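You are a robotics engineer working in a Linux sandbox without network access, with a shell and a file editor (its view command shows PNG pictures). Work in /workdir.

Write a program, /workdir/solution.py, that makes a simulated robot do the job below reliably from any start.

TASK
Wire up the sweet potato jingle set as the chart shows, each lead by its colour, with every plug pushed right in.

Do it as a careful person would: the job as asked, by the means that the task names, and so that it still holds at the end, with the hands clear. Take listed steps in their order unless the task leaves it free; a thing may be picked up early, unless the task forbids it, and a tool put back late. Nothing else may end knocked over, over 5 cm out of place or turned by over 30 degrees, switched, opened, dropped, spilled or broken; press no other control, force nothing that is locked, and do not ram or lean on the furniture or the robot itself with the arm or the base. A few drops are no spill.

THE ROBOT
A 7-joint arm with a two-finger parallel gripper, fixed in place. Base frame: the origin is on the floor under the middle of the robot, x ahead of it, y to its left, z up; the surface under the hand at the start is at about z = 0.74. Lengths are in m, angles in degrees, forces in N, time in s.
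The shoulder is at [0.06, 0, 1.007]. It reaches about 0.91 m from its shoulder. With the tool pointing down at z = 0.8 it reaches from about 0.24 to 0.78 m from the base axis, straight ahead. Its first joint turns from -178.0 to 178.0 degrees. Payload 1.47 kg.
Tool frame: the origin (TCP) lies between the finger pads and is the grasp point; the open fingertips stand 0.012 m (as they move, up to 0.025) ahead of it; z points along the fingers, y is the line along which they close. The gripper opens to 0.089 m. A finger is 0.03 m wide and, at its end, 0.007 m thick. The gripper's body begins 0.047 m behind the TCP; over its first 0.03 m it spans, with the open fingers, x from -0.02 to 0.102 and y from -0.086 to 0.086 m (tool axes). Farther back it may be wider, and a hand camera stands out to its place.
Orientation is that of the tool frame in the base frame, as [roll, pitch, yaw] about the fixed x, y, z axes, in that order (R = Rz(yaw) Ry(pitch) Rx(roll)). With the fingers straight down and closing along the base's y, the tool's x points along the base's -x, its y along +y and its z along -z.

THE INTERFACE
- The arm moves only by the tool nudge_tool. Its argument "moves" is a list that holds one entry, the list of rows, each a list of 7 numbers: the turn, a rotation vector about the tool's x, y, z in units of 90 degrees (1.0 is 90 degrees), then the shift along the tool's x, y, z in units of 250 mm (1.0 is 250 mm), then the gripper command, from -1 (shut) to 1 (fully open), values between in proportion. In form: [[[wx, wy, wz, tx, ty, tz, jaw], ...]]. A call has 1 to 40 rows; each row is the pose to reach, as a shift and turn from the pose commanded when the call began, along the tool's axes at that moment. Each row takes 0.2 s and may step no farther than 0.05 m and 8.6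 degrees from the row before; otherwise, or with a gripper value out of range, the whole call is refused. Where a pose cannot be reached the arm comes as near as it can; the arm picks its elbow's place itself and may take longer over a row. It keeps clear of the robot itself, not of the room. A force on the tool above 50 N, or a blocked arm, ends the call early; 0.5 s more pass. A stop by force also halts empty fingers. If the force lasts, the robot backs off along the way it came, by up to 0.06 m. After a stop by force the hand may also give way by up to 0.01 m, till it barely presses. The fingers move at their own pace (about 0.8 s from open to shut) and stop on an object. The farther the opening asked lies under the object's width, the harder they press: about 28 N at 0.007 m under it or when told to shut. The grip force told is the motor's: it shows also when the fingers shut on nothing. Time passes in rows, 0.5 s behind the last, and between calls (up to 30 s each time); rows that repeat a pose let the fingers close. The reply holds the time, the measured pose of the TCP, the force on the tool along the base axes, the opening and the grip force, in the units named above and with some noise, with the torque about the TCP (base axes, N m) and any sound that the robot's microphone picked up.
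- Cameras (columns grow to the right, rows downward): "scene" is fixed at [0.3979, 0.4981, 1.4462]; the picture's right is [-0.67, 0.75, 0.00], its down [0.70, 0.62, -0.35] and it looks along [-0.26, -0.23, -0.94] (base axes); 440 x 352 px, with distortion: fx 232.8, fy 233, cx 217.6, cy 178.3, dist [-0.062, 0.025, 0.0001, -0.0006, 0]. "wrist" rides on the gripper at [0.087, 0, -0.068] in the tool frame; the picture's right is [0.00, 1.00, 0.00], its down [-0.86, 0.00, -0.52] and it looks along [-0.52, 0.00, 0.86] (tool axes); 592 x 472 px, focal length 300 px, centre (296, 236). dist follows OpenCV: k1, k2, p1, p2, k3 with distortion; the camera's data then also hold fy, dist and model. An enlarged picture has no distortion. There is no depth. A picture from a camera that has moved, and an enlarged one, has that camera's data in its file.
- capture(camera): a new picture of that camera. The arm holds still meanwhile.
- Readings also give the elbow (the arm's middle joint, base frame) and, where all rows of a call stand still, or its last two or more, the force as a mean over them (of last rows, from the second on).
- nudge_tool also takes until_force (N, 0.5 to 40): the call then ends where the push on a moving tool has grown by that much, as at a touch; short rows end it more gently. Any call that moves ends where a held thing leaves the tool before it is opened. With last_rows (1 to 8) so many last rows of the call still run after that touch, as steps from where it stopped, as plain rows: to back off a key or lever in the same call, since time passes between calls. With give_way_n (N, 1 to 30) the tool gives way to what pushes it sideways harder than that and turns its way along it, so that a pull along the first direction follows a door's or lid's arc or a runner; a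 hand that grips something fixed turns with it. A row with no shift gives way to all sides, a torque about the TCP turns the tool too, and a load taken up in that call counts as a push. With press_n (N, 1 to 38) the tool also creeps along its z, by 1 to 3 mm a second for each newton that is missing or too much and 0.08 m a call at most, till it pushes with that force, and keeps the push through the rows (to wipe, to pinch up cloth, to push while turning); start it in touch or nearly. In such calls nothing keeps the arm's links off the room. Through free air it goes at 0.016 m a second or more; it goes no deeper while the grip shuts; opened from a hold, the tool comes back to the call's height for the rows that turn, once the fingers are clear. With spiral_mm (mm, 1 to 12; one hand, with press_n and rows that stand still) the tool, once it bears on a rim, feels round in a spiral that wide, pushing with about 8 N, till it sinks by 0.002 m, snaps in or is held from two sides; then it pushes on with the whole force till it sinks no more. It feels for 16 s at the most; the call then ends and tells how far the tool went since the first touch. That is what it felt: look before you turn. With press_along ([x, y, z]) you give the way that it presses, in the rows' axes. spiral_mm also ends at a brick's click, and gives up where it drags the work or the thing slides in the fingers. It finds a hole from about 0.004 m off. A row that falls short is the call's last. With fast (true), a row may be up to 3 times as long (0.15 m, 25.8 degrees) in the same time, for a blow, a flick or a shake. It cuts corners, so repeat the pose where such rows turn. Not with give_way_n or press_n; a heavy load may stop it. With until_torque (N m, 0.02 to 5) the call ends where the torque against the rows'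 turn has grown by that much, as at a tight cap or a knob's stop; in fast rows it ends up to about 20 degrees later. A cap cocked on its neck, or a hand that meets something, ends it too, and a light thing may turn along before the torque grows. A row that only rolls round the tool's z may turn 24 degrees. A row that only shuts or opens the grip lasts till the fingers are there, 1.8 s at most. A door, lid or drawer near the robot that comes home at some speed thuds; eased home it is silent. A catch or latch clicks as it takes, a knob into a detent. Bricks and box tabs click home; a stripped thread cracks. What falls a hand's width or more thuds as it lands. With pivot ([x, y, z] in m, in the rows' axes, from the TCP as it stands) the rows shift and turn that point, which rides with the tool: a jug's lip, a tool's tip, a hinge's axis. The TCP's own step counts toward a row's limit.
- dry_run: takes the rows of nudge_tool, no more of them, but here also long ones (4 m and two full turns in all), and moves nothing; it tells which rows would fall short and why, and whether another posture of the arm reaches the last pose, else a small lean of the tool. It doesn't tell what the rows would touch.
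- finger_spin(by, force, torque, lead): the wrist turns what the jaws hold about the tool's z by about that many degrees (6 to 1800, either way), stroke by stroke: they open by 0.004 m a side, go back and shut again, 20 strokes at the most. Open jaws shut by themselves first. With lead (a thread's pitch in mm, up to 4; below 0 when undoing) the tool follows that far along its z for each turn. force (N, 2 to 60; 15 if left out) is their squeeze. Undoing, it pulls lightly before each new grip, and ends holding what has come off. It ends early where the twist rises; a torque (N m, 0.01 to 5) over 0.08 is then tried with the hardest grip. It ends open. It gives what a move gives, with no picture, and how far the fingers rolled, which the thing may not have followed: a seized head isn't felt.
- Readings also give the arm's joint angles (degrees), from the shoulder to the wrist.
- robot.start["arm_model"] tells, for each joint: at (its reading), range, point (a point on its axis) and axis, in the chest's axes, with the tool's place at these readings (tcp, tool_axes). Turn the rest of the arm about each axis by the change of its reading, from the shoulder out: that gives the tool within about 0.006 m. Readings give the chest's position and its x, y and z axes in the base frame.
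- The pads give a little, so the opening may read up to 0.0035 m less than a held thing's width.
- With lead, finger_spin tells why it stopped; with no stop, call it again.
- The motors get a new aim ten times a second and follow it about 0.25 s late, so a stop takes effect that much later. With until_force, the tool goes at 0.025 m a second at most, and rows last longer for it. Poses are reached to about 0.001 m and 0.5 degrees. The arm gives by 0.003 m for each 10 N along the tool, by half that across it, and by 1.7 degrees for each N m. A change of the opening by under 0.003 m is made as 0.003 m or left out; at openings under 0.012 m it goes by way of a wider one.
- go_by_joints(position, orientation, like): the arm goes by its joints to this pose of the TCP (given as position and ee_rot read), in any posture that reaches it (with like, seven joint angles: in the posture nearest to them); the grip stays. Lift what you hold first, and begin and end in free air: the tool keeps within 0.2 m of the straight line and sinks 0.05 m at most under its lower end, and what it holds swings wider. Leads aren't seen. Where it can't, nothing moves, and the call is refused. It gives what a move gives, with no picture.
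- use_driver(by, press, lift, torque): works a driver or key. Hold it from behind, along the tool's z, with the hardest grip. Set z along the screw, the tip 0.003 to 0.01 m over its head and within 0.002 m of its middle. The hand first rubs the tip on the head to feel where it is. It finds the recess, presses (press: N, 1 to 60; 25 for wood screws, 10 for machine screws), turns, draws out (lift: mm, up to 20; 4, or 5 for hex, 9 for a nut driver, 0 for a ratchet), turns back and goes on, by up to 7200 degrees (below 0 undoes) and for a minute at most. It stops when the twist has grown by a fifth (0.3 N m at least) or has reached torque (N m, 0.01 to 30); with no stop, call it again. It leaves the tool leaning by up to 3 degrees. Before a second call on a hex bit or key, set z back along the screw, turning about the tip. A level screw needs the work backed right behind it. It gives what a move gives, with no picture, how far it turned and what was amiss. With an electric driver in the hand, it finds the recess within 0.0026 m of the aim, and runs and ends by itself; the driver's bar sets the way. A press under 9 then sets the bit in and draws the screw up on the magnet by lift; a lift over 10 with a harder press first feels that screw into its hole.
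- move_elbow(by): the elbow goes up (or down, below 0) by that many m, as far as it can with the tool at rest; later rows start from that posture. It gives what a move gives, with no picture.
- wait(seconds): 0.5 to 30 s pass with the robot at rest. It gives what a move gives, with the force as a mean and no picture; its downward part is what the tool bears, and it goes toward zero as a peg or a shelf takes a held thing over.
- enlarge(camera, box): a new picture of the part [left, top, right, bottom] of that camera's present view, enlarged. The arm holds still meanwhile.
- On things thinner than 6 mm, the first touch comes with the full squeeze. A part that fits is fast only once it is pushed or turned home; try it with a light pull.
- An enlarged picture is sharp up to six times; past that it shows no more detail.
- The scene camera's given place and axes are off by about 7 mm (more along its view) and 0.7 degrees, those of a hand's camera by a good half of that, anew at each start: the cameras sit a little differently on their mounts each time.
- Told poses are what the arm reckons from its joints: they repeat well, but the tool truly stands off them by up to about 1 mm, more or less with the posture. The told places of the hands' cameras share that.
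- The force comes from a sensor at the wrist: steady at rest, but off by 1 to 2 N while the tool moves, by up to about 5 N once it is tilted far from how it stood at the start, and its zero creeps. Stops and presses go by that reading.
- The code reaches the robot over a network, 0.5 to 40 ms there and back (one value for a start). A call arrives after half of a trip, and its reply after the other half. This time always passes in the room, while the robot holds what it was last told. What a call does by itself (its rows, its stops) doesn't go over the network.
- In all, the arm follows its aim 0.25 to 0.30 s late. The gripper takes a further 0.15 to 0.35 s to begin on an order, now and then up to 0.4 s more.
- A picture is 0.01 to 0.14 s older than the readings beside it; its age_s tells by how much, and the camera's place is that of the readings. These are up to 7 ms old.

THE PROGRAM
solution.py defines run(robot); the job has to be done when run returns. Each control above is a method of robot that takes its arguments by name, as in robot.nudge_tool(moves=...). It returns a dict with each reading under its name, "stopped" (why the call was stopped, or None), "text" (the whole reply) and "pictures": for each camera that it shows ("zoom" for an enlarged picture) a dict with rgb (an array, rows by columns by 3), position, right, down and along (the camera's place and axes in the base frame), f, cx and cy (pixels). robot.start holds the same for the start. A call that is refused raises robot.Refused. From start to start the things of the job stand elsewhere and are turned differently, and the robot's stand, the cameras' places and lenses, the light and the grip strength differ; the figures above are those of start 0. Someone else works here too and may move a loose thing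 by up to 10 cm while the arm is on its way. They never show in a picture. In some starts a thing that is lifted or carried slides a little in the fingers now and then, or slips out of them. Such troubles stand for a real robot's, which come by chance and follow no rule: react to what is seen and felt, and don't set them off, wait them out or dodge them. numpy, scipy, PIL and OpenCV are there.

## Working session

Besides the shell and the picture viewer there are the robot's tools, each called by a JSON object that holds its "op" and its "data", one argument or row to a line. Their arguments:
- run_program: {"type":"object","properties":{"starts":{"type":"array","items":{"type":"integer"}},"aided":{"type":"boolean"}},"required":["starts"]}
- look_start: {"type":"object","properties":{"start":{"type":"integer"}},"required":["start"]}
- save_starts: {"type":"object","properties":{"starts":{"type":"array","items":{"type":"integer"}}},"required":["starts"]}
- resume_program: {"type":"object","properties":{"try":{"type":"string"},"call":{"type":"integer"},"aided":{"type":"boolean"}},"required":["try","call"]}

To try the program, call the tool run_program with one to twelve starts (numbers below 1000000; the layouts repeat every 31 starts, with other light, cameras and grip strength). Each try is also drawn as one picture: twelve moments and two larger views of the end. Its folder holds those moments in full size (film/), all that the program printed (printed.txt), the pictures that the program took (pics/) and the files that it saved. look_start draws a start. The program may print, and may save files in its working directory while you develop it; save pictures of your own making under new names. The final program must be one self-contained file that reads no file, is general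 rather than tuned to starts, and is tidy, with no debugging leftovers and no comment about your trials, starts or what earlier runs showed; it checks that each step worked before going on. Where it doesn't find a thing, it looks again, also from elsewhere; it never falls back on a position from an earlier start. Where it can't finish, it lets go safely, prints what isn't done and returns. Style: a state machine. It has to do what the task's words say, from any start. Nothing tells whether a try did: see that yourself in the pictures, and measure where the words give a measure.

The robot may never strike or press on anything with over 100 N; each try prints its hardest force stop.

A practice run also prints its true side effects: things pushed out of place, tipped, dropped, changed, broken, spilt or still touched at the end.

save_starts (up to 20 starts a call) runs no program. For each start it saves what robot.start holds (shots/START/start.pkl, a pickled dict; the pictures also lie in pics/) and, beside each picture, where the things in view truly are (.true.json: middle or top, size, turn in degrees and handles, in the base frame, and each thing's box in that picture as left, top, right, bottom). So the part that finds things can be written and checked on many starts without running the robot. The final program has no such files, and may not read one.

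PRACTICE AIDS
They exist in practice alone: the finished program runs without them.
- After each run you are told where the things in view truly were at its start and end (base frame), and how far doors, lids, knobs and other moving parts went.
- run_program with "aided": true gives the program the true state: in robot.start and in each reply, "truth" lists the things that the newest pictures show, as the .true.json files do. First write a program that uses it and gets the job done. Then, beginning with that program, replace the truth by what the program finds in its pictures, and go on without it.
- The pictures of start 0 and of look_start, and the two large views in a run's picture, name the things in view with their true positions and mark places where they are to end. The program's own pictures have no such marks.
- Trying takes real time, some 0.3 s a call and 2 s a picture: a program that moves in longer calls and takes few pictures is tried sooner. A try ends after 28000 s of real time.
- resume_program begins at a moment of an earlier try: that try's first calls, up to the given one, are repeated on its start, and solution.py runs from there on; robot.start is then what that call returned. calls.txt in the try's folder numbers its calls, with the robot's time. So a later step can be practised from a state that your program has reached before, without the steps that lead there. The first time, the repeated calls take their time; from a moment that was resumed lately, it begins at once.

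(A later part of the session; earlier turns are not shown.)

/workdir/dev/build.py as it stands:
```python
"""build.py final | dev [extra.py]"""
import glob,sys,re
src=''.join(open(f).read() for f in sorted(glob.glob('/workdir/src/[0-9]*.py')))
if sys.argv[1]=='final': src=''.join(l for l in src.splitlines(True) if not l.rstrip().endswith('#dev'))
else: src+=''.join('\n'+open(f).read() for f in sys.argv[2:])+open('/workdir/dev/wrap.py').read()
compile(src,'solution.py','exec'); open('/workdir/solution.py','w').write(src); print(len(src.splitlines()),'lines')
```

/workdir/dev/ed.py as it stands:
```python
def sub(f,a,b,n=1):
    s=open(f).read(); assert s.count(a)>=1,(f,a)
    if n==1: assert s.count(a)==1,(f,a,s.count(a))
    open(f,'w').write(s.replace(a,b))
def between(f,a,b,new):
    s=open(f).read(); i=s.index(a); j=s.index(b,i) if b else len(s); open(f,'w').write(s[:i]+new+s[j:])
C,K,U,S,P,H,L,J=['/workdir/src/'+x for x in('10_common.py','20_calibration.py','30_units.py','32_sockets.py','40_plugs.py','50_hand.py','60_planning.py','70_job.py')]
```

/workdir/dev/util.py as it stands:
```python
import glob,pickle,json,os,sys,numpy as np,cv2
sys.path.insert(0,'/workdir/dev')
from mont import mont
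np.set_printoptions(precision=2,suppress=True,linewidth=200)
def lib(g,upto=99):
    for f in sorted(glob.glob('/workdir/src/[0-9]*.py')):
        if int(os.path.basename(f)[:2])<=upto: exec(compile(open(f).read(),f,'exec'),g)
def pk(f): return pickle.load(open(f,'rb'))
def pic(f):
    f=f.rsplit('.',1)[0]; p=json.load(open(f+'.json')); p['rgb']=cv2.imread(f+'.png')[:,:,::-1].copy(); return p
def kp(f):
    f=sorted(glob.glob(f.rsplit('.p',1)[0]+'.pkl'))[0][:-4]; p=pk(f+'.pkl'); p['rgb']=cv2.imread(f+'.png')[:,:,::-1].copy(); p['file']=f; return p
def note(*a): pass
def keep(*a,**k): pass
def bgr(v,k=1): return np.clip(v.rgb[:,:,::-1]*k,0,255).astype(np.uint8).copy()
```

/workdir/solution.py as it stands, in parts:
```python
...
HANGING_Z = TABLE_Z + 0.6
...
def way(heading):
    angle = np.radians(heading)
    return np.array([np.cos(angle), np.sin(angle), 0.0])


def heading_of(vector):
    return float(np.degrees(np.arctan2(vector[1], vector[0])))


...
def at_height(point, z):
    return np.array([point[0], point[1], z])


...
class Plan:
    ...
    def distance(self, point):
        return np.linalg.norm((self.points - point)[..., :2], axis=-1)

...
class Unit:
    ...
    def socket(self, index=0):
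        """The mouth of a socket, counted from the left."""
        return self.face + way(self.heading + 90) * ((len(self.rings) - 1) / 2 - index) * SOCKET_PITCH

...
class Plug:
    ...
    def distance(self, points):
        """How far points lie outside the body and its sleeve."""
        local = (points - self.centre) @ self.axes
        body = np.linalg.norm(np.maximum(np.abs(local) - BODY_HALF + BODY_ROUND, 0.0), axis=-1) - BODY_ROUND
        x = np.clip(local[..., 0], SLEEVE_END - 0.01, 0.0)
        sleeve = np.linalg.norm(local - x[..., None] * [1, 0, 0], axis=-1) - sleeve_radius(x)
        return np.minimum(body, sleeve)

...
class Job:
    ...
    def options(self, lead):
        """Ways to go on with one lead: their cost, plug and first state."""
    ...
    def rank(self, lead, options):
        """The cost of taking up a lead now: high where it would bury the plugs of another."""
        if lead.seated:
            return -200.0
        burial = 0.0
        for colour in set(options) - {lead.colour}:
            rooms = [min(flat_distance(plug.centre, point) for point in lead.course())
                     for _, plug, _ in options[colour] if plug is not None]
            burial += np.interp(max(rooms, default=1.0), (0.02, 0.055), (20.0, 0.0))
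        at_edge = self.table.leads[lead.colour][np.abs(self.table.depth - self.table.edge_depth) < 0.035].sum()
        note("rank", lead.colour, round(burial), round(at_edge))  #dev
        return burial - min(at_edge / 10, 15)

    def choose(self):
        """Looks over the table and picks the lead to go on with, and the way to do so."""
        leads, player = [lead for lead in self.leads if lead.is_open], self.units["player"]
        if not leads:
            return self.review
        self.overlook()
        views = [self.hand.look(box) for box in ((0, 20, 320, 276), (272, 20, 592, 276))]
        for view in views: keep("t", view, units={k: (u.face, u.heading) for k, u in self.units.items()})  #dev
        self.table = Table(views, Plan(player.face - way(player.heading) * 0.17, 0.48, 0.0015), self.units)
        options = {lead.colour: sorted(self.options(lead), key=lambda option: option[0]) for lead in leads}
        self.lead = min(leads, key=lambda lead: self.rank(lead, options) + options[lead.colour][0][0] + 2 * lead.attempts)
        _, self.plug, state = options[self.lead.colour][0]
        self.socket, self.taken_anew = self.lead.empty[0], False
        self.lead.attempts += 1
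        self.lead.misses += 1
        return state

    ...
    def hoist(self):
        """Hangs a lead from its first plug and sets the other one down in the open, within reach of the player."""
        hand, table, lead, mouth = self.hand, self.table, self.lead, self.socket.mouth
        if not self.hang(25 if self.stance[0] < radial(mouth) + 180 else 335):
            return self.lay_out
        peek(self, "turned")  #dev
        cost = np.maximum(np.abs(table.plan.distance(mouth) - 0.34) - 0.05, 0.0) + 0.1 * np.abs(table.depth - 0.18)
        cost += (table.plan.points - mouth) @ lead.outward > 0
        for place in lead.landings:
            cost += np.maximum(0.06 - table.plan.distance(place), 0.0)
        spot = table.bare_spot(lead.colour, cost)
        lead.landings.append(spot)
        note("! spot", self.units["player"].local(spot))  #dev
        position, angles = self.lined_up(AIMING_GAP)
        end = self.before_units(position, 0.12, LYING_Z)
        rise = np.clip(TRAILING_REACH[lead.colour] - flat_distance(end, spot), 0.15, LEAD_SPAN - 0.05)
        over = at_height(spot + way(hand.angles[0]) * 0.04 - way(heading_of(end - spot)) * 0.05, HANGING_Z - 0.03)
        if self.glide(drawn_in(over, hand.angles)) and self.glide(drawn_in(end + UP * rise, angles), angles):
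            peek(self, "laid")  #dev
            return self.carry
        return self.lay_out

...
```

View /tmp/m.png

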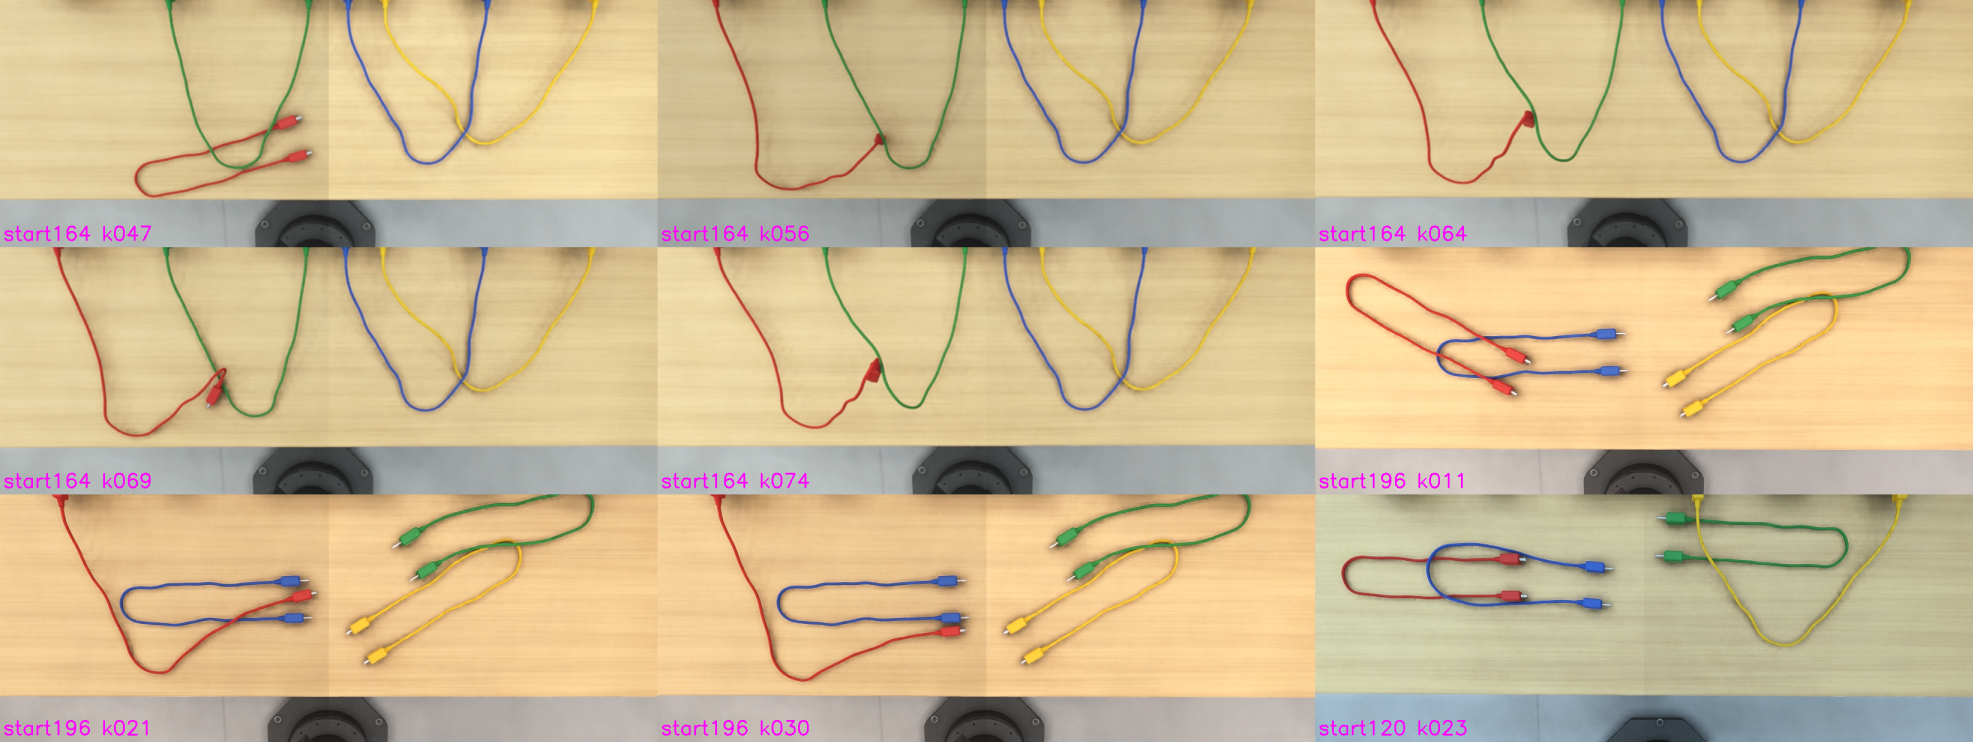

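```bash
cd /workdir && cat dev/land.py; python3 dev/land.py runs/026_* runs/032_* runs/034_* > /tmp/land.txt; python3 - <<'E'
import numpy as np,re
np.set_printoptions(precision=3,suppress=True,linewidth=200)
M=dict(r=.345,g=.205,b=-.205,y=-.345); R=[]
for l in open('/tmp/land.txt'):
    t=l.split()
    if len(t)<9 or t[5]!='err': print(l.strip()); continue
    R.append((t[1],np.hypot(float(t[3]),float(t[4])-M[t[1]]),float(t[3]),float(t[6]),float(t[7]),'BAD' in l))
for c in 'rygb':
    for lo,hi in ((0,.3),(.3,.34),(.34,.37),(.37,.5)):
        X=np.array([r[1:] for r in R if r[0]==c and lo<=r[1]<hi],float)
        if len(X): print(c,lo,hi,len(X),'bad',int(X[:,4].sum()),'x',np.percentile(X[:,2],(10,50,90)),'y',np.percentile(X[:,3],(10,50,90)))
E
```

```text
"""overview after each hoist, with the chosen spot"""
import sys,re
sys.path.insert(0,'/workdir/dev')
from util import *
lib(globals(),60)
ims=[]; bad='-b' in sys.argv
for d in [a for a in sys.argv[1:] if a[0]!='-']:
    L=open(d+'/log.txt').read().split('\n')
    for i,l in enumerate(L):
        if not l.startswith('! spot'): continue
        spot=np.array([float(x) for x in re.search(r'\[(.*)\]',l).group(1).split()])
        col=[x for x in L[:i] if x.startswith('> ')][-1].split()[2]
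        js=[j for j in range(i,len(L)) if re.search(r'pic k\d+_t\]',L[j])][:2]
        if not js: continue
        ps=[kp(d+'/'+re.search(r'pic (\w+)',L[j]).group(1)+'.pkl') for j in js]
        nxt=[x[3:] for x in L[js[0]:] if x.startswith('== ')]
        nxt=nxt[:nxt.index('choose')]; ok='release' in nxt and 'unplug' not in nxt
        units={u.name:u for u in jingle_set()}
        for k,(f,h) in ps[0]['units'].items(): units[k].face,units[k].heading=f,h
        pl=units['player']; views=[View(p,p['mount'],p['gain']) for p in ps]
        T=Table(views,Plan(pl.face-way(pl.heading)*.17,.48,.0015),units)
        P=[p for p in T.loose_plugs(col,[]) if pl.local(p.centre)[0]<-.04]
        if P: loc=pl.local(P[0].centre); print(d[5:],col[0],'spot %.2f %.2f'%tuple(spot[:2]),'err %.3f %.3f'%((loc-spot)[0],(loc-spot)[1]*(1 if col in('red','green') else -1)),'h%.0f'%wrap(P[0].heading-pl.heading),'' if ok else 'BAD')
        if bad and ok: continue
        g=grid(np.arange(.02,-.36,-.0015),np.arange(.42,-.42,-.0015),[0.007]).reshape(254,-1,3)@frame(pl.heading).T+at_height(pl.face,TABLE_Z)
        im=np.nanmean([sample(v.rgb,v.project(g)) for v in views],0); im=np.clip(np.nan_to_num(im),0,255).astype(np.uint8)[:,:,::-1].copy()
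        cv2.circle(im,(int((.42-spot[1])/.0015),int((.02-spot[0])/.0015)),6,(255,0,255),2); cv2.putText(im,d[-7:]+' '+col,(5,245),0,.6,(255,0,255),2); ims.append(im)
mont(ims,'/tmp/m.png',3,1.0)
r 0 0.3 18 bad 3 x [-0.031 -0.024 -0.019] y [-0.019 -0.011  0.061]
r 0.3 0.34 4 bad 0 x [-0.02  -0.017 -0.013] y [-0.013 -0.01  -0.006]
r 0.34 0.37 5 bad 0 x [-0.02  -0.017  0.009] y [0.007 0.03  0.034]
r 0.37 0.5 16 bad 8 x [-0.06  -0.013  0.001] y [0.021 0.047 0.168]
y 0 0.3 12 bad 0 x [-0.034 -0.031 -0.018] y [0.003 0.009 0.015]
y 0.3 0.34 3 bad 0 x [-0.031 -0.014 -0.012] y [0.004 0.01  0.018]
y 0.34 0.37 7 bad 0 x [-0.016 -0.013 -0.009] y [0.027 0.032 0.038]
y 0.37 0.5 11 bad 0 x [-0.018 -0.013 -0.005] y [0.021 0.033 0.051]
g 0 0.3 16 bad 0 x [-0.021 -0.014 -0.006] y [0.003 0.007 0.018]
g 0.3 0.34 9 bad 0 x [-0.03  -0.014 -0.005] y [0.005 0.007 0.013]
g 0.34 0.37 7 bad 0 x [-0.021 -0.009 -0.006] y [0.006 0.007 0.012]
g 0.37 0.5 1 bad 0 x [-0.012 -0.012 -0.012] y [0.005 0.005 0.005]
b 0 0.3 22 bad 4 x [-0.023 -0.016 -0.002] y [-0.002  0.013  0.032]
b 0.3 0.34 8 bad 0 x [-0.017 -0.013 -0.005] y [0.006 0.012 0.017]
b 0.34 0.37 5 bad 1 x [-0.039  0.012  0.017] y [0.004 0.039 0.073]
b 0.37 0.5 5 bad 2 x [-0.077 -0.009  0.009] y [0.016 0.044 0.054]/workdir/dev/land.py:26: RuntimeWarning: Mean of empty slice
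  im=np.nanmean([sample(v.rgb,v.project(g)) for v in views],0); im=np.clip(np.nan_to_num(im),0,255).astype(np.uint8)[:,:,::-1].copy()
```

```bash
cd /workdir && cat > /tmp/e.py <<'E'
import sys; sys.path.insert(0,'/workdir/dev')
from ed import *
sub(J,'''        cost = np.maximum(np.abs(table.plan.distance(mouth) - 0.34) - 0.05, 0.0) + 0.1 * np.abs(table.depth - 0.18)
        cost += (table.plan.points - mouth) @ lead.outward > 0
''','''        cost = np.interp(table.plan.distance(mouth), (0.0, 0.29, 0.335, 0.39, 1.0), (0.29, 0.0, 0.0, 0.03, 0.9))
        cost += 0.1 * np.abs(table.depth - 0.18) + ((table.plan.points - mouth) @ lead.outward > 0)
''')
sub(J,'''        over = at_height(spot + way(hand.angles[0]) * 0.04 - way(heading_of(end - spot)) * 0.05, HANGING_Z - 0.03)
''','''        drift = way(heading_of(end - spot)) * 0.05 - self.socket.inward * 0.015
        over = at_height(spot - drift + way(hand.angles[0]) * 0.04, HANGING_Z - 0.03)
''')
sub(J,'''        self.lead = min(leads, key=lambda lead: self.rank(lead, options) + options[lead.colour][0][0] + 2 * lead.attempts)
''','''        self.lead = min(leads, key=lambda lead: self.rank(lead, options) + options[lead.colour][0][0])
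''')
sub(J,"            return -200.0\n","            return 2 * lead.attempts - 200.0\n")
sub(J,"        return burial - min(at_edge / 10, 15)","        return 2 * lead.attempts + burial - min(at_edge / 10, 15)")
E
python3 /tmp/e.py; python3 dev/build.py final; awk 'length>120{print FILENAME":"FNR": "length}' solution.py; python3 dev/build.py dev
```

```text
1561 lines
1650 lines
```

{"op": "run_program", "data": {
  "starts": [226,227,213,230,223,204,200,201,202,203,207,208]
}}

```text
start 226: the program ran to its end; ended at 825 s after 376 calls; force stops 0; side effects: none; picture: runs/035_start226/film.png
truly, at the start (base frame, m): red lead middle [0.188, 0.384, 0.743]; red plug middle [0.301, 0.292, 0.747], turned -119.0 degrees; red plug middle [0.326, 0.338, 0.747], turned -119.0 degrees; green lead middle [0.586, 0.259, 0.743]; green plug middle [0.446, 0.305, 0.747], turned 62.0 degrees; green plug middle [0.471, 0.35, 0.747], turned 62.0 degrees; blue lead middle [0.282, 0.56, 0.743]; blue plug middle [0.315, 0.422, 0.747], turned -165.0 degrees; blue plug middle [0.366, 0.436, 0.747], turned -165.0 degrees; yellow lead middle [0.507, 0.098, 0.743]; yellow plug middle [0.38, 0.166, 0.747], turned 51.0 degrees; yellow plug middle [0.412, 0.207, 0.747], turned 51.0 degrees
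truly, at the end (base frame, m): red lead middle [0.248, 0.474, 0.76]; red plug middle [0.433, 0.464, 0.775], turned -45.0 degrees; red plug middle [0.241, 0.658, 0.774], turned -44.0 degrees; green lead middle [0.304, 0.403, 0.76]; green plug middle [0.341, 0.56, 0.774], turned -45.0 degrees; green plug middle [0.469, 0.433, 0.774], turned 135.0 degrees; blue lead middle [0.481, 0.229, 0.755]; blue plug middle [0.631, 0.27, 0.774], turned -45.0 degrees; blue plug middle [0.503, 0.399, 0.774], turned -45.0 degrees; yellow lead middle [0.553, 0.178, 0.768]; yellow plug middle [0.536, 0.363, 0.774], turned 135.0 degrees; yellow plug middle [0.729, 0.17, 0.774], turned -45.0 degrees

start 227: the program ran to its end; ended at 793 s after 358 calls; force stops 0; side effects: none; picture: runs/035_start227/film.png
truly, at the start (base frame, m): red lead middle [0.151, 0.607, 0.744]; red plug middle [0.169, 0.464, 0.747], turned -163.0 degrees; red plug middle [0.218, 0.479, 0.747], turned -162.0 degrees; green lead middle [0.611, 0.241, 0.743]; green plug middle [0.478, 0.282, 0.747], turned 76.0 degrees; green plug middle [0.491, 0.332, 0.747], turned 76.0 degrees; blue lead middle [0.212, 0.484, 0.743]; blue plug middle [0.301, 0.365, 0.747], turned -133.0 degrees; blue plug middle [0.335, 0.405, 0.747], turned -132.0 degrees; yellow lead middle [0.49, 0.234, 0.743]; yellow plug middle [0.346, 0.243, 0.747], turned 76.0 degrees; yellow plug middle [0.358, 0.293, 0.747], turned 76.0 degrees
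truly, at the end (base frame, m): red lead middle [0.217, 0.502, 0.764]; red plug middle [0.398, 0.5, 0.774], turned -45.0 degrees; red plug middle [0.205, 0.692, 0.774], turned -44.0 degrees; green lead middle [0.258, 0.463, 0.772]; green plug middle [0.306, 0.596, 0.774], turned -45.0 degrees; green plug middle [0.434, 0.468, 0.774], turned 135.0 degrees; blue lead middle [0.482, 0.255, 0.772]; blue plug middle [0.596, 0.306, 0.774], turned -45.0 degrees; blue plug middle [0.468, 0.433, 0.774], turned 135.0 degrees; yellow lead middle [0.512, 0.212, 0.763]; yellow plug middle [0.5, 0.398, 0.774], turned 135.0 degrees; yellow plug middle [0.693, 0.205, 0.774], turned -45.0 degrees

start 213: the program ran to its end; ended at 848 s after 373 calls; force stops 0; side effects: none; picture: runs/035_start213/film.png
truly, at the start (base frame, m): red lead middle [0.135, 0.679, 0.743]; red plug middle [0.217, 0.559, 0.747], turned -135.0 degrees; red plug middle [0.254, 0.596, 0.747], turned -135.0 degrees; green lead middle [0.538, 0.346, 0.743]; green plug middle [0.422, 0.435, 0.747], turned 42.0 degrees; green plug middle [0.46, 0.47, 0.747], turned 42.0 degrees; blue lead middle [0.223, 0.593, 0.744]; blue plug middle [0.295, 0.466, 0.747], turned -140.0 degrees; blue plug middle [0.335, 0.499, 0.747], turned -140.0 degrees; yellow lead middle [0.412, 0.194, 0.742]; yellow plug middle [0.365, 0.331, 0.747], turned 9.0 degrees; yellow plug middle [0.417, 0.338, 0.747], turned 9.0 degrees
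truly, at the end (base frame, m): red lead middle [0.211, 0.584, 0.752]; red plug middle [0.398, 0.571, 0.774], turned -45.0 degrees; red plug middle [0.206, 0.764, 0.774], turned -45.0 degrees; green lead middle [0.28, 0.508, 0.766]; green plug middle [0.306, 0.667, 0.774], turned -45.0 degrees; green plug middle [0.433, 0.538, 0.774], turned 135.0 degrees; blue lead middle [0.442, 0.337, 0.752]; blue plug middle [0.596, 0.377, 0.774], turned -45.0 degrees; blue plug middle [0.467, 0.504, 0.774], turned -45.0 degrees; yellow lead middle [0.515, 0.282, 0.764]; yellow plug middle [0.5, 0.469, 0.774], turned 136.0 degrees; yellow plug middle [0.693, 0.276, 0.774], turned -45.0 degrees

start 230: the program ran to its end; ended at 783 s after 351 calls; force stops 0; side effects: none; picture: runs/035_start230/film.png
truly, at the start (base frame, m): red lead middle [0.08, 0.491, 0.743]; red plug middle [0.208, 0.419, 0.747], turned -108.0 degrees; red plug middle [0.224, 0.477, 0.747], turned -108.0 degrees; green lead middle [0.513, 0.298, 0.743]; green plug middle [0.4, 0.393, 0.747], turned 40.0 degrees; green plug middle [0.44, 0.426, 0.747], turned 40.0 degrees; blue lead middle [0.193, 0.492, 0.743]; blue plug middle [0.292, 0.385, 0.747], turned -121.0 degrees; blue plug middle [0.325, 0.425, 0.747], turned -127.0 degrees; yellow lead middle [0.522, 0.082, 0.743]; yellow plug middle [0.423, 0.187, 0.747], turned 33.0 degrees; yellow plug middle [0.467, 0.215, 0.747], turned 33.0 degrees
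truly, at the end (base frame, m): red lead middle [0.212, 0.509, 0.753]; red plug middle [0.398, 0.5, 0.774], turned -46.0 degrees; red plug middle [0.205, 0.692, 0.774], turned -44.0 degrees; green lead middle [0.264, 0.446, 0.766]; green plug middle [0.305, 0.595, 0.774], turned -45.0 degrees; green plug middle [0.434, 0.468, 0.774], turned 135.0 degrees; blue lead middle [0.448, 0.262, 0.759]; blue plug middle [0.596, 0.306, 0.774], turned -45.0 degrees; blue plug middle [0.468, 0.434, 0.774], turned -45.0 degrees; yellow lead middle [0.51, 0.213, 0.753]; yellow plug middle [0.5, 0.398, 0.774], turned -44.0 degrees; yellow plug middle [0.692, 0.205, 0.774], turned -46.0 degrees

start 223: the program ran to its end; ended at 953 s after 400 calls; force stops 0; side effects: none; picture: runs/035_start223/film.png
truly, at the start (base frame, m): red lead middle [0.109, 0.475, 0.741]; green lead middle [0.498, 0.341, 0.743]; green plug middle [0.378, 0.425, 0.747], turned 45.0 degrees; blue lead middle [0.286, 0.658, 0.743]; yellow lead middle [0.439, 0.167, 0.743]; yellow plug middle [0.337, 0.27, 0.747], turned 35.0 degrees; yellow plug middle [0.38, 0.299, 0.747], turned 35.0 degrees
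truly, at the end (base frame, m): red lead middle [0.24, 0.564, 0.767]; red plug middle [0.398, 0.57, 0.774], turned -45.0 degrees; red plug middle [0.206, 0.764, 0.774], turned -43.0 degrees; green lead middle [0.271, 0.505, 0.756]; green plug middle [0.305, 0.666, 0.774], turned -45.0 degrees; green plug middle [0.434, 0.538, 0.774], turned -45.0 degrees; blue lead middle [0.515, 0.411, 0.757]; blue plug middle [0.596, 0.377, 0.774], turned 135.0 degrees; blue plug middle [0.467, 0.504, 0.774], turned 135.0 degrees; yellow lead middle [0.51, 0.286, 0.751]; yellow plug middle [0.5, 0.469, 0.774], turned -45.0 degrees; yellow plug middle [0.693, 0.276, 0.774], turned -46.0 degrees

start 204: the program ran to its end; ended at 2248 s after 865 calls; force stops 0; side effects: none; picture: runs/035_start204/film.png
truly, at the start (base frame, m): red lead middle [0.049, 0.506, 0.743]; red plug middle [0.123, 0.381, 0.747], turned -139.0 degrees; red plug middle [0.162, 0.415, 0.747], turned -139.0 degrees; green lead middle [0.373, 0.377, 0.743]; green plug middle [0.247, 0.442, 0.747], turned 62.0 degrees; green plug middle [0.271, 0.487, 0.747], turned 62.0 degrees; blue lead middle [0.122, 0.667, 0.743]; blue plug middle [0.166, 0.536, 0.747], turned -165.0 degrees; blue plug middle [0.216, 0.549, 0.747], turned -165.0 degrees; yellow lead middle [0.314, 0.185, 0.743]; yellow plug middle [0.204, 0.278, 0.747], turned 39.0 degrees; yellow plug middle [0.244, 0.311, 0.747], turned 39.0 degrees
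truly, at the end (base frame, m): red lead middle [0.071, 0.58, 0.76]; red plug middle [0.257, 0.571, 0.774], turned -45.0 degrees; red plug middle [0.064, 0.764, 0.774], turned -45.0 degrees; green lead middle [0.115, 0.529, 0.765]; green plug middle [0.165, 0.667, 0.774], turned -45.0 degrees; green plug middle [0.292, 0.538, 0.774], turned 135.0 degrees; blue lead middle [0.306, 0.331, 0.759]; blue plug middle [0.454, 0.377, 0.774], turned -45.0 degrees; blue plug middle [0.326, 0.504, 0.774], turned -45.0 degrees; yellow lead middle [0.501, 0.173, 0.749]; yellow plug middle [0.552, 0.276, 0.774], turned -131.0 degrees; yellow plug middle [0.356, 0.27, 0.748], turned -175.0 degrees
Not done: the yellow lead is not pushed home in the player.

start 200: the program ran to its end; ended at 781 s after 365 calls; force stops 0; side effects: none; picture: runs/035_start200/film.png
truly, at the start (base frame, m): red lead middle [0.038, 0.427, 0.742]; red plug middle [0.161, 0.35, 0.747], turned -112.0 degrees; red plug middle [0.18, 0.398, 0.747], turned -112.0 degrees; green lead middle [0.529, 0.268, 0.743]; green plug middle [0.402, 0.324, 0.747], turned 69.0 degrees; green plug middle [0.42, 0.373, 0.747], turned 69.0 degrees; blue lead middle [0.146, 0.647, 0.743]; blue plug middle [0.194, 0.517, 0.747], turned -163.0 degrees; blue plug middle [0.244, 0.533, 0.747], turned -163.0 degrees; yellow lead middle [0.412, 0.19, 0.743]; yellow plug middle [0.287, 0.263, 0.747], turned 49.0 degrees; yellow plug middle [0.321, 0.303, 0.747], turned 49.0 degrees
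truly, at the end (base frame, m): red lead middle [0.142, 0.509, 0.753]; red plug middle [0.327, 0.5, 0.774], turned -46.0 degrees; red plug middle [0.135, 0.693, 0.773], turned -44.0 degrees; green lead middle [0.188, 0.453, 0.764]; green plug middle [0.235, 0.596, 0.774], turned -45.0 degrees; green plug middle [0.363, 0.467, 0.774], turned 135.0 degrees; blue lead middle [0.384, 0.259, 0.771]; blue plug middle [0.525, 0.306, 0.774], turned -45.0 degrees; blue plug middle [0.397, 0.434, 0.774], turned 135.0 degrees; yellow lead middle [0.444, 0.219, 0.76]; yellow plug middle [0.623, 0.206, 0.774], turned -45.0 degrees; yellow plug middle [0.43, 0.398, 0.774], turned 136.0 degrees

start 201: the program ran to its end; ended at 802 s after 358 calls; force stops 0; side effects: none; picture: runs/035_start201/film.png
truly, at the start (base frame, m): red lead middle [0.091, 0.405, 0.743]; red plug middle [0.18, 0.29, 0.747], turned -132.0 degrees; red plug middle [0.214, 0.329, 0.747], turned -132.0 degrees; green lead middle [0.391, 0.229, 0.743]; green plug middle [0.314, 0.355, 0.747], turned 21.0 degrees; green plug middle [0.363, 0.373, 0.747], turned 23.0 degrees; blue lead middle [0.177, 0.626, 0.743]; blue plug middle [0.232, 0.502, 0.747], turned -164.0 degrees; blue plug middle [0.282, 0.517, 0.747], turned -164.0 degrees; yellow lead middle [0.476, 0.149, 0.744]; yellow plug middle [0.333, 0.16, 0.747], turned 71.0 degrees; yellow plug middle [0.345, 0.214, 0.747], turned 75.0 degrees
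truly, at the end (base frame, m): red lead middle [0.143, 0.508, 0.753]; red plug middle [0.327, 0.499, 0.774], turned -45.0 degrees; red plug middle [0.135, 0.693, 0.773], turned -44.0 degrees; green lead middle [0.19, 0.458, 0.775]; green plug middle [0.235, 0.596, 0.774], turned -45.0 degrees; green plug middle [0.363, 0.468, 0.774], turned 135.0 degrees; blue lead middle [0.39, 0.256, 0.754]; blue plug middle [0.525, 0.305, 0.774], turned -45.0 degrees; blue plug middle [0.397, 0.434, 0.774], turned -45.0 degrees; yellow lead middle [0.454, 0.232, 0.754]; yellow plug middle [0.622, 0.206, 0.774], turned -47.0 degrees; yellow plug middle [0.43, 0.398, 0.774], turned -44.0 degrees

start 202: the program ran to its end; ended at 906 s after 383 calls; force stops 0; side effects: none; picture: runs/035_start202/film.png
truly, at the start (base frame, m): red lead middle [0.084, 0.368, 0.742]; red plug middle [0.202, 0.285, 0.747], turned -115.0 degrees; red plug middle [0.224, 0.332, 0.747], turned -115.0 degrees; green lead middle [0.489, 0.286, 0.743]; green plug middle [0.346, 0.318, 0.747], turned 67.0 degrees; green plug middle [0.366, 0.366, 0.747], turned 67.0 degrees; blue lead middle [0.117, 0.604, 0.743]; blue plug middle [0.217, 0.496, 0.747], turned -127.0 degrees; blue plug middle [0.248, 0.537, 0.747], turned -127.0 degrees; yellow lead middle [0.408, 0.198, 0.743]; yellow plug middle [0.264, 0.215, 0.747], turned 73.0 degrees; yellow plug middle [0.28, 0.264, 0.747], turned 73.0 degrees
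truly, at the end (base frame, m): red lead middle [0.142, 0.508, 0.753]; red plug middle [0.327, 0.5, 0.774], turned -46.0 degrees; red plug middle [0.134, 0.692, 0.774], turned -44.0 degrees; green lead middle [0.204, 0.451, 0.773]; green plug middle [0.235, 0.596, 0.774], turned 134.0 degrees; green plug middle [0.363, 0.468, 0.774], turned 106.0 degrees; blue lead middle [0.372, 0.266, 0.753]; blue plug middle [0.525, 0.306, 0.774], turned -45.0 degrees; blue plug middle [0.396, 0.433, 0.774], turned -45.0 degrees; yellow lead middle [0.446, 0.214, 0.767]; yellow plug middle [0.429, 0.398, 0.774], turned 136.0 degrees; yellow plug middle [0.622, 0.205, 0.774], turned -46.0 degrees

start 203: the program ran to its end; ended at 799 s after 367 calls; force stops 0; side effects: none; picture: runs/035_start203/film.png
truly, at the start (base frame, m): red lead middle [0.254, 0.52, 0.743]; red plug middle [0.294, 0.381, 0.747], turned -154.0 degrees; red plug middle [0.341, 0.403, 0.747], turned -154.0 degrees; green lead middle [0.65, 0.274, 0.743]; green plug middle [0.519, 0.308, 0.747], turned 81.0 degrees; green plug middle [0.527, 0.36, 0.747], turned 81.0 degrees; blue lead middle [0.185, 0.629, 0.744]; blue plug middle [0.307, 0.549, 0.747], turned -112.0 degrees; blue plug middle [0.329, 0.598, 0.747], turned -112.0 degrees; yellow lead middle [0.476, 0.334, 0.743]; yellow plug middle [0.394, 0.42, 0.747], turned 66.0 degrees; yellow plug middle [0.415, 0.467, 0.747], turned 66.0 degrees
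truly, at the end (base frame, m): red lead middle [0.252, 0.542, 0.753]; red plug middle [0.434, 0.536, 0.774], turned -45.0 degrees; red plug middle [0.241, 0.729, 0.774], turned -45.0 degrees; green lead middle [0.289, 0.506, 0.77]; green plug middle [0.341, 0.631, 0.774], turned -45.0 degrees; green plug middle [0.469, 0.503, 0.773], turned 135.0 degrees; blue lead middle [0.486, 0.308, 0.773]; blue plug middle [0.631, 0.342, 0.774], turned -45.0 degrees; blue plug middle [0.503, 0.469, 0.774], turned 135.0 degrees; yellow lead middle [0.562, 0.257, 0.789]; yellow plug middle [0.728, 0.24, 0.774], turned -45.0 degrees; yellow plug middle [0.535, 0.433, 0.774], turned 135.0 degrees

start 207: the program ran to its end; ended at 1061 s after 434 calls; force stops 0; side effects: none; picture: runs/035_start207/film.png
truly, at the start (base frame, m): red lead middle [0.138, 0.613, 0.743]; red plug middle [0.159, 0.47, 0.747], turned -161.0 degrees; red plug middle [0.208, 0.487, 0.747], turned -161.0 degrees; green lead middle [0.58, 0.382, 0.765]; green plug middle [0.44, 0.399, 0.747], turned 69.0 degrees; green plug middle [0.459, 0.447, 0.747], turned 69.0 degrees; blue lead middle [0.284, 0.64, 0.743]; blue plug middle [0.333, 0.502, 0.747], turned -150.0 degrees; blue plug middle [0.378, 0.528, 0.747], turned -150.0 degrees; yellow lead middle [0.5, 0.253, 0.743]; yellow plug middle [0.358, 0.278, 0.747], turned 70.0 degrees; yellow plug middle [0.376, 0.327, 0.747], turned 70.0 degrees
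truly, at the end (base frame, m): red lead middle [0.213, 0.581, 0.754]; red plug middle [0.398, 0.571, 0.774], turned -45.0 degrees; red plug middle [0.206, 0.764, 0.774], turned -44.0 degrees; green lead middle [0.261, 0.541, 0.755]; green plug middle [0.434, 0.539, 0.774], turned -93.0 degrees; green plug middle [0.305, 0.666, 0.774], turned 135.0 degrees; blue lead middle [0.453, 0.347, 0.774]; blue plug middle [0.596, 0.377, 0.774], turned 19.0 degrees; blue plug middle [0.467, 0.504, 0.774], turned 135.0 degrees; yellow lead middle [0.513, 0.284, 0.765]; yellow plug middle [0.5, 0.469, 0.774], turned 135.0 degrees; yellow plug middle [0.693, 0.276, 0.774], turned -46.0 degrees

start 208: the program ran to its end; ended at 786 s after 362 calls; force stops 0; side effects: none; picture: runs/035_start208/film.png
truly, at the start (base frame, m): red lead middle [0.028, 0.54, 0.738]; red plug middle [0.159, 0.481, 0.747], turned -104.0 degrees; red plug middle [0.172, 0.531, 0.747], turned -104.0 degrees; green lead middle [0.589, 0.348, 0.743]; green plug middle [0.46, 0.405, 0.747], turned 66.0 degrees; green plug middle [0.481, 0.453, 0.747], turned 66.0 degrees; blue lead middle [0.236, 0.585, 0.743]; blue plug middle [0.362, 0.508, 0.747], turned -111.0 degrees; blue plug middle [0.381, 0.557, 0.747], turned -111.0 degrees; yellow lead middle [0.424, 0.203, 0.743]; yellow plug middle [0.311, 0.293, 0.747], turned 41.0 degrees; yellow plug middle [0.35, 0.327, 0.747], turned 41.0 degrees
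truly, at the end (base frame, m): red lead middle [0.181, 0.613, 0.752]; red plug middle [0.363, 0.606, 0.773], turned -46.0 degrees; red plug middle [0.17, 0.799, 0.774], turned -45.0 degrees; green lead middle [0.222, 0.574, 0.77]; green plug middle [0.27, 0.702, 0.774], turned -45.0 degrees; green plug middle [0.399, 0.574, 0.774], turned 135.0 degrees; blue lead middle [0.408, 0.369, 0.761]; blue plug middle [0.561, 0.412, 0.774], turned -45.0 degrees; blue plug middle [0.432, 0.539, 0.774], turned -46.0 degrees; yellow lead middle [0.48, 0.317, 0.762]; yellow plug middle [0.465, 0.505, 0.774], turned 135.0 degrees; yellow plug middle [0.658, 0.312, 0.774], turned -45.0 degrees
```

```bash
cd /workdir && ls runs | tail -20 && python3 dev/ev.py runs/035_start204 | head -150
```

```text
034_start141
034_start148
034_start158
034_start164
034_start174
034_start175
034_start195
034_start196
035_start200
035_start201
035_start202
035_start203
035_start204
035_start207
035_start208
035_start213
035_start223
035_start226
035_start227
035_start230
## runs/035_start204
REVIEW seat1.00:2.5 RESEAT P-1./-11N WITHDRAW DROP#358 PUT_DOWN
k060 UNPLUG h2.05:-1. DRAG#378 LAY_OUT
k063 yellow top1.00 0/0 lant hov1.00 DRAG#402 LAY_OUT
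k067 yellow top1.00 0/0 lant hov1.00 DRAG#428 LAY_OUT
k071 yellow top1.00 0/0 lant hov1.00 DRAG#454 LAY_OUT
k075 yellow top1.00 0/0 lant hov.88 DRAG#478 LAY_OUT
k079 yellow top1.00 0/0 lant hov1.00 DRAG#502 LAY_OUT
k083 yellow top1.00 0/0 lant hov1.00 DRAG#526 LAY_OUT
k087 yellow top1.00 0/0 lant hov1.00 DRAG#550 DROP#550 LAY_OUT
k091 TUG yellow DRAG#564 LAY_OUT
k094 TUG yellow DRAG#583 LAY_OUT
k097 TUG yellow DRAG#602 LAY_OUT
k100 TUG yellow DRAG#622 LAY_OUT
k103 TUG yellow DRAG#640 LAY_OUT
k106 TUG yellow LAY_OUT
k115 yellow top.85 14/78 LEAVE
k118 UNPLUG h1.51:2. h2.00:0.5 ringNone T-4.8/-1N P2.1/-15N* seat1.00:-0.1
k123 UNPLUG h1.91:1.2 DROP#766 h2.01:0. ringNone T-6.2/-1N P1./-15N* seat1.00:-0.4
k128 yellow top.79 10/100 LEAVE
k131 UNPLUG h2.05:0.8 h2.00:-0.2 ring[-0.8 0.1] T-5.7/-1N P1.5/-15N* seat1.00:-0.6
k136 yellow top.82 6/79 LEAVE
REVIEW seat1.00:-1.1 seat1.00:0.2 seat.00:1.0 seat.96:1.3 seat1.00:1.2 seat1.00:1.8 seat1.00:0.1 seat1.00:0.9 FINISH
```

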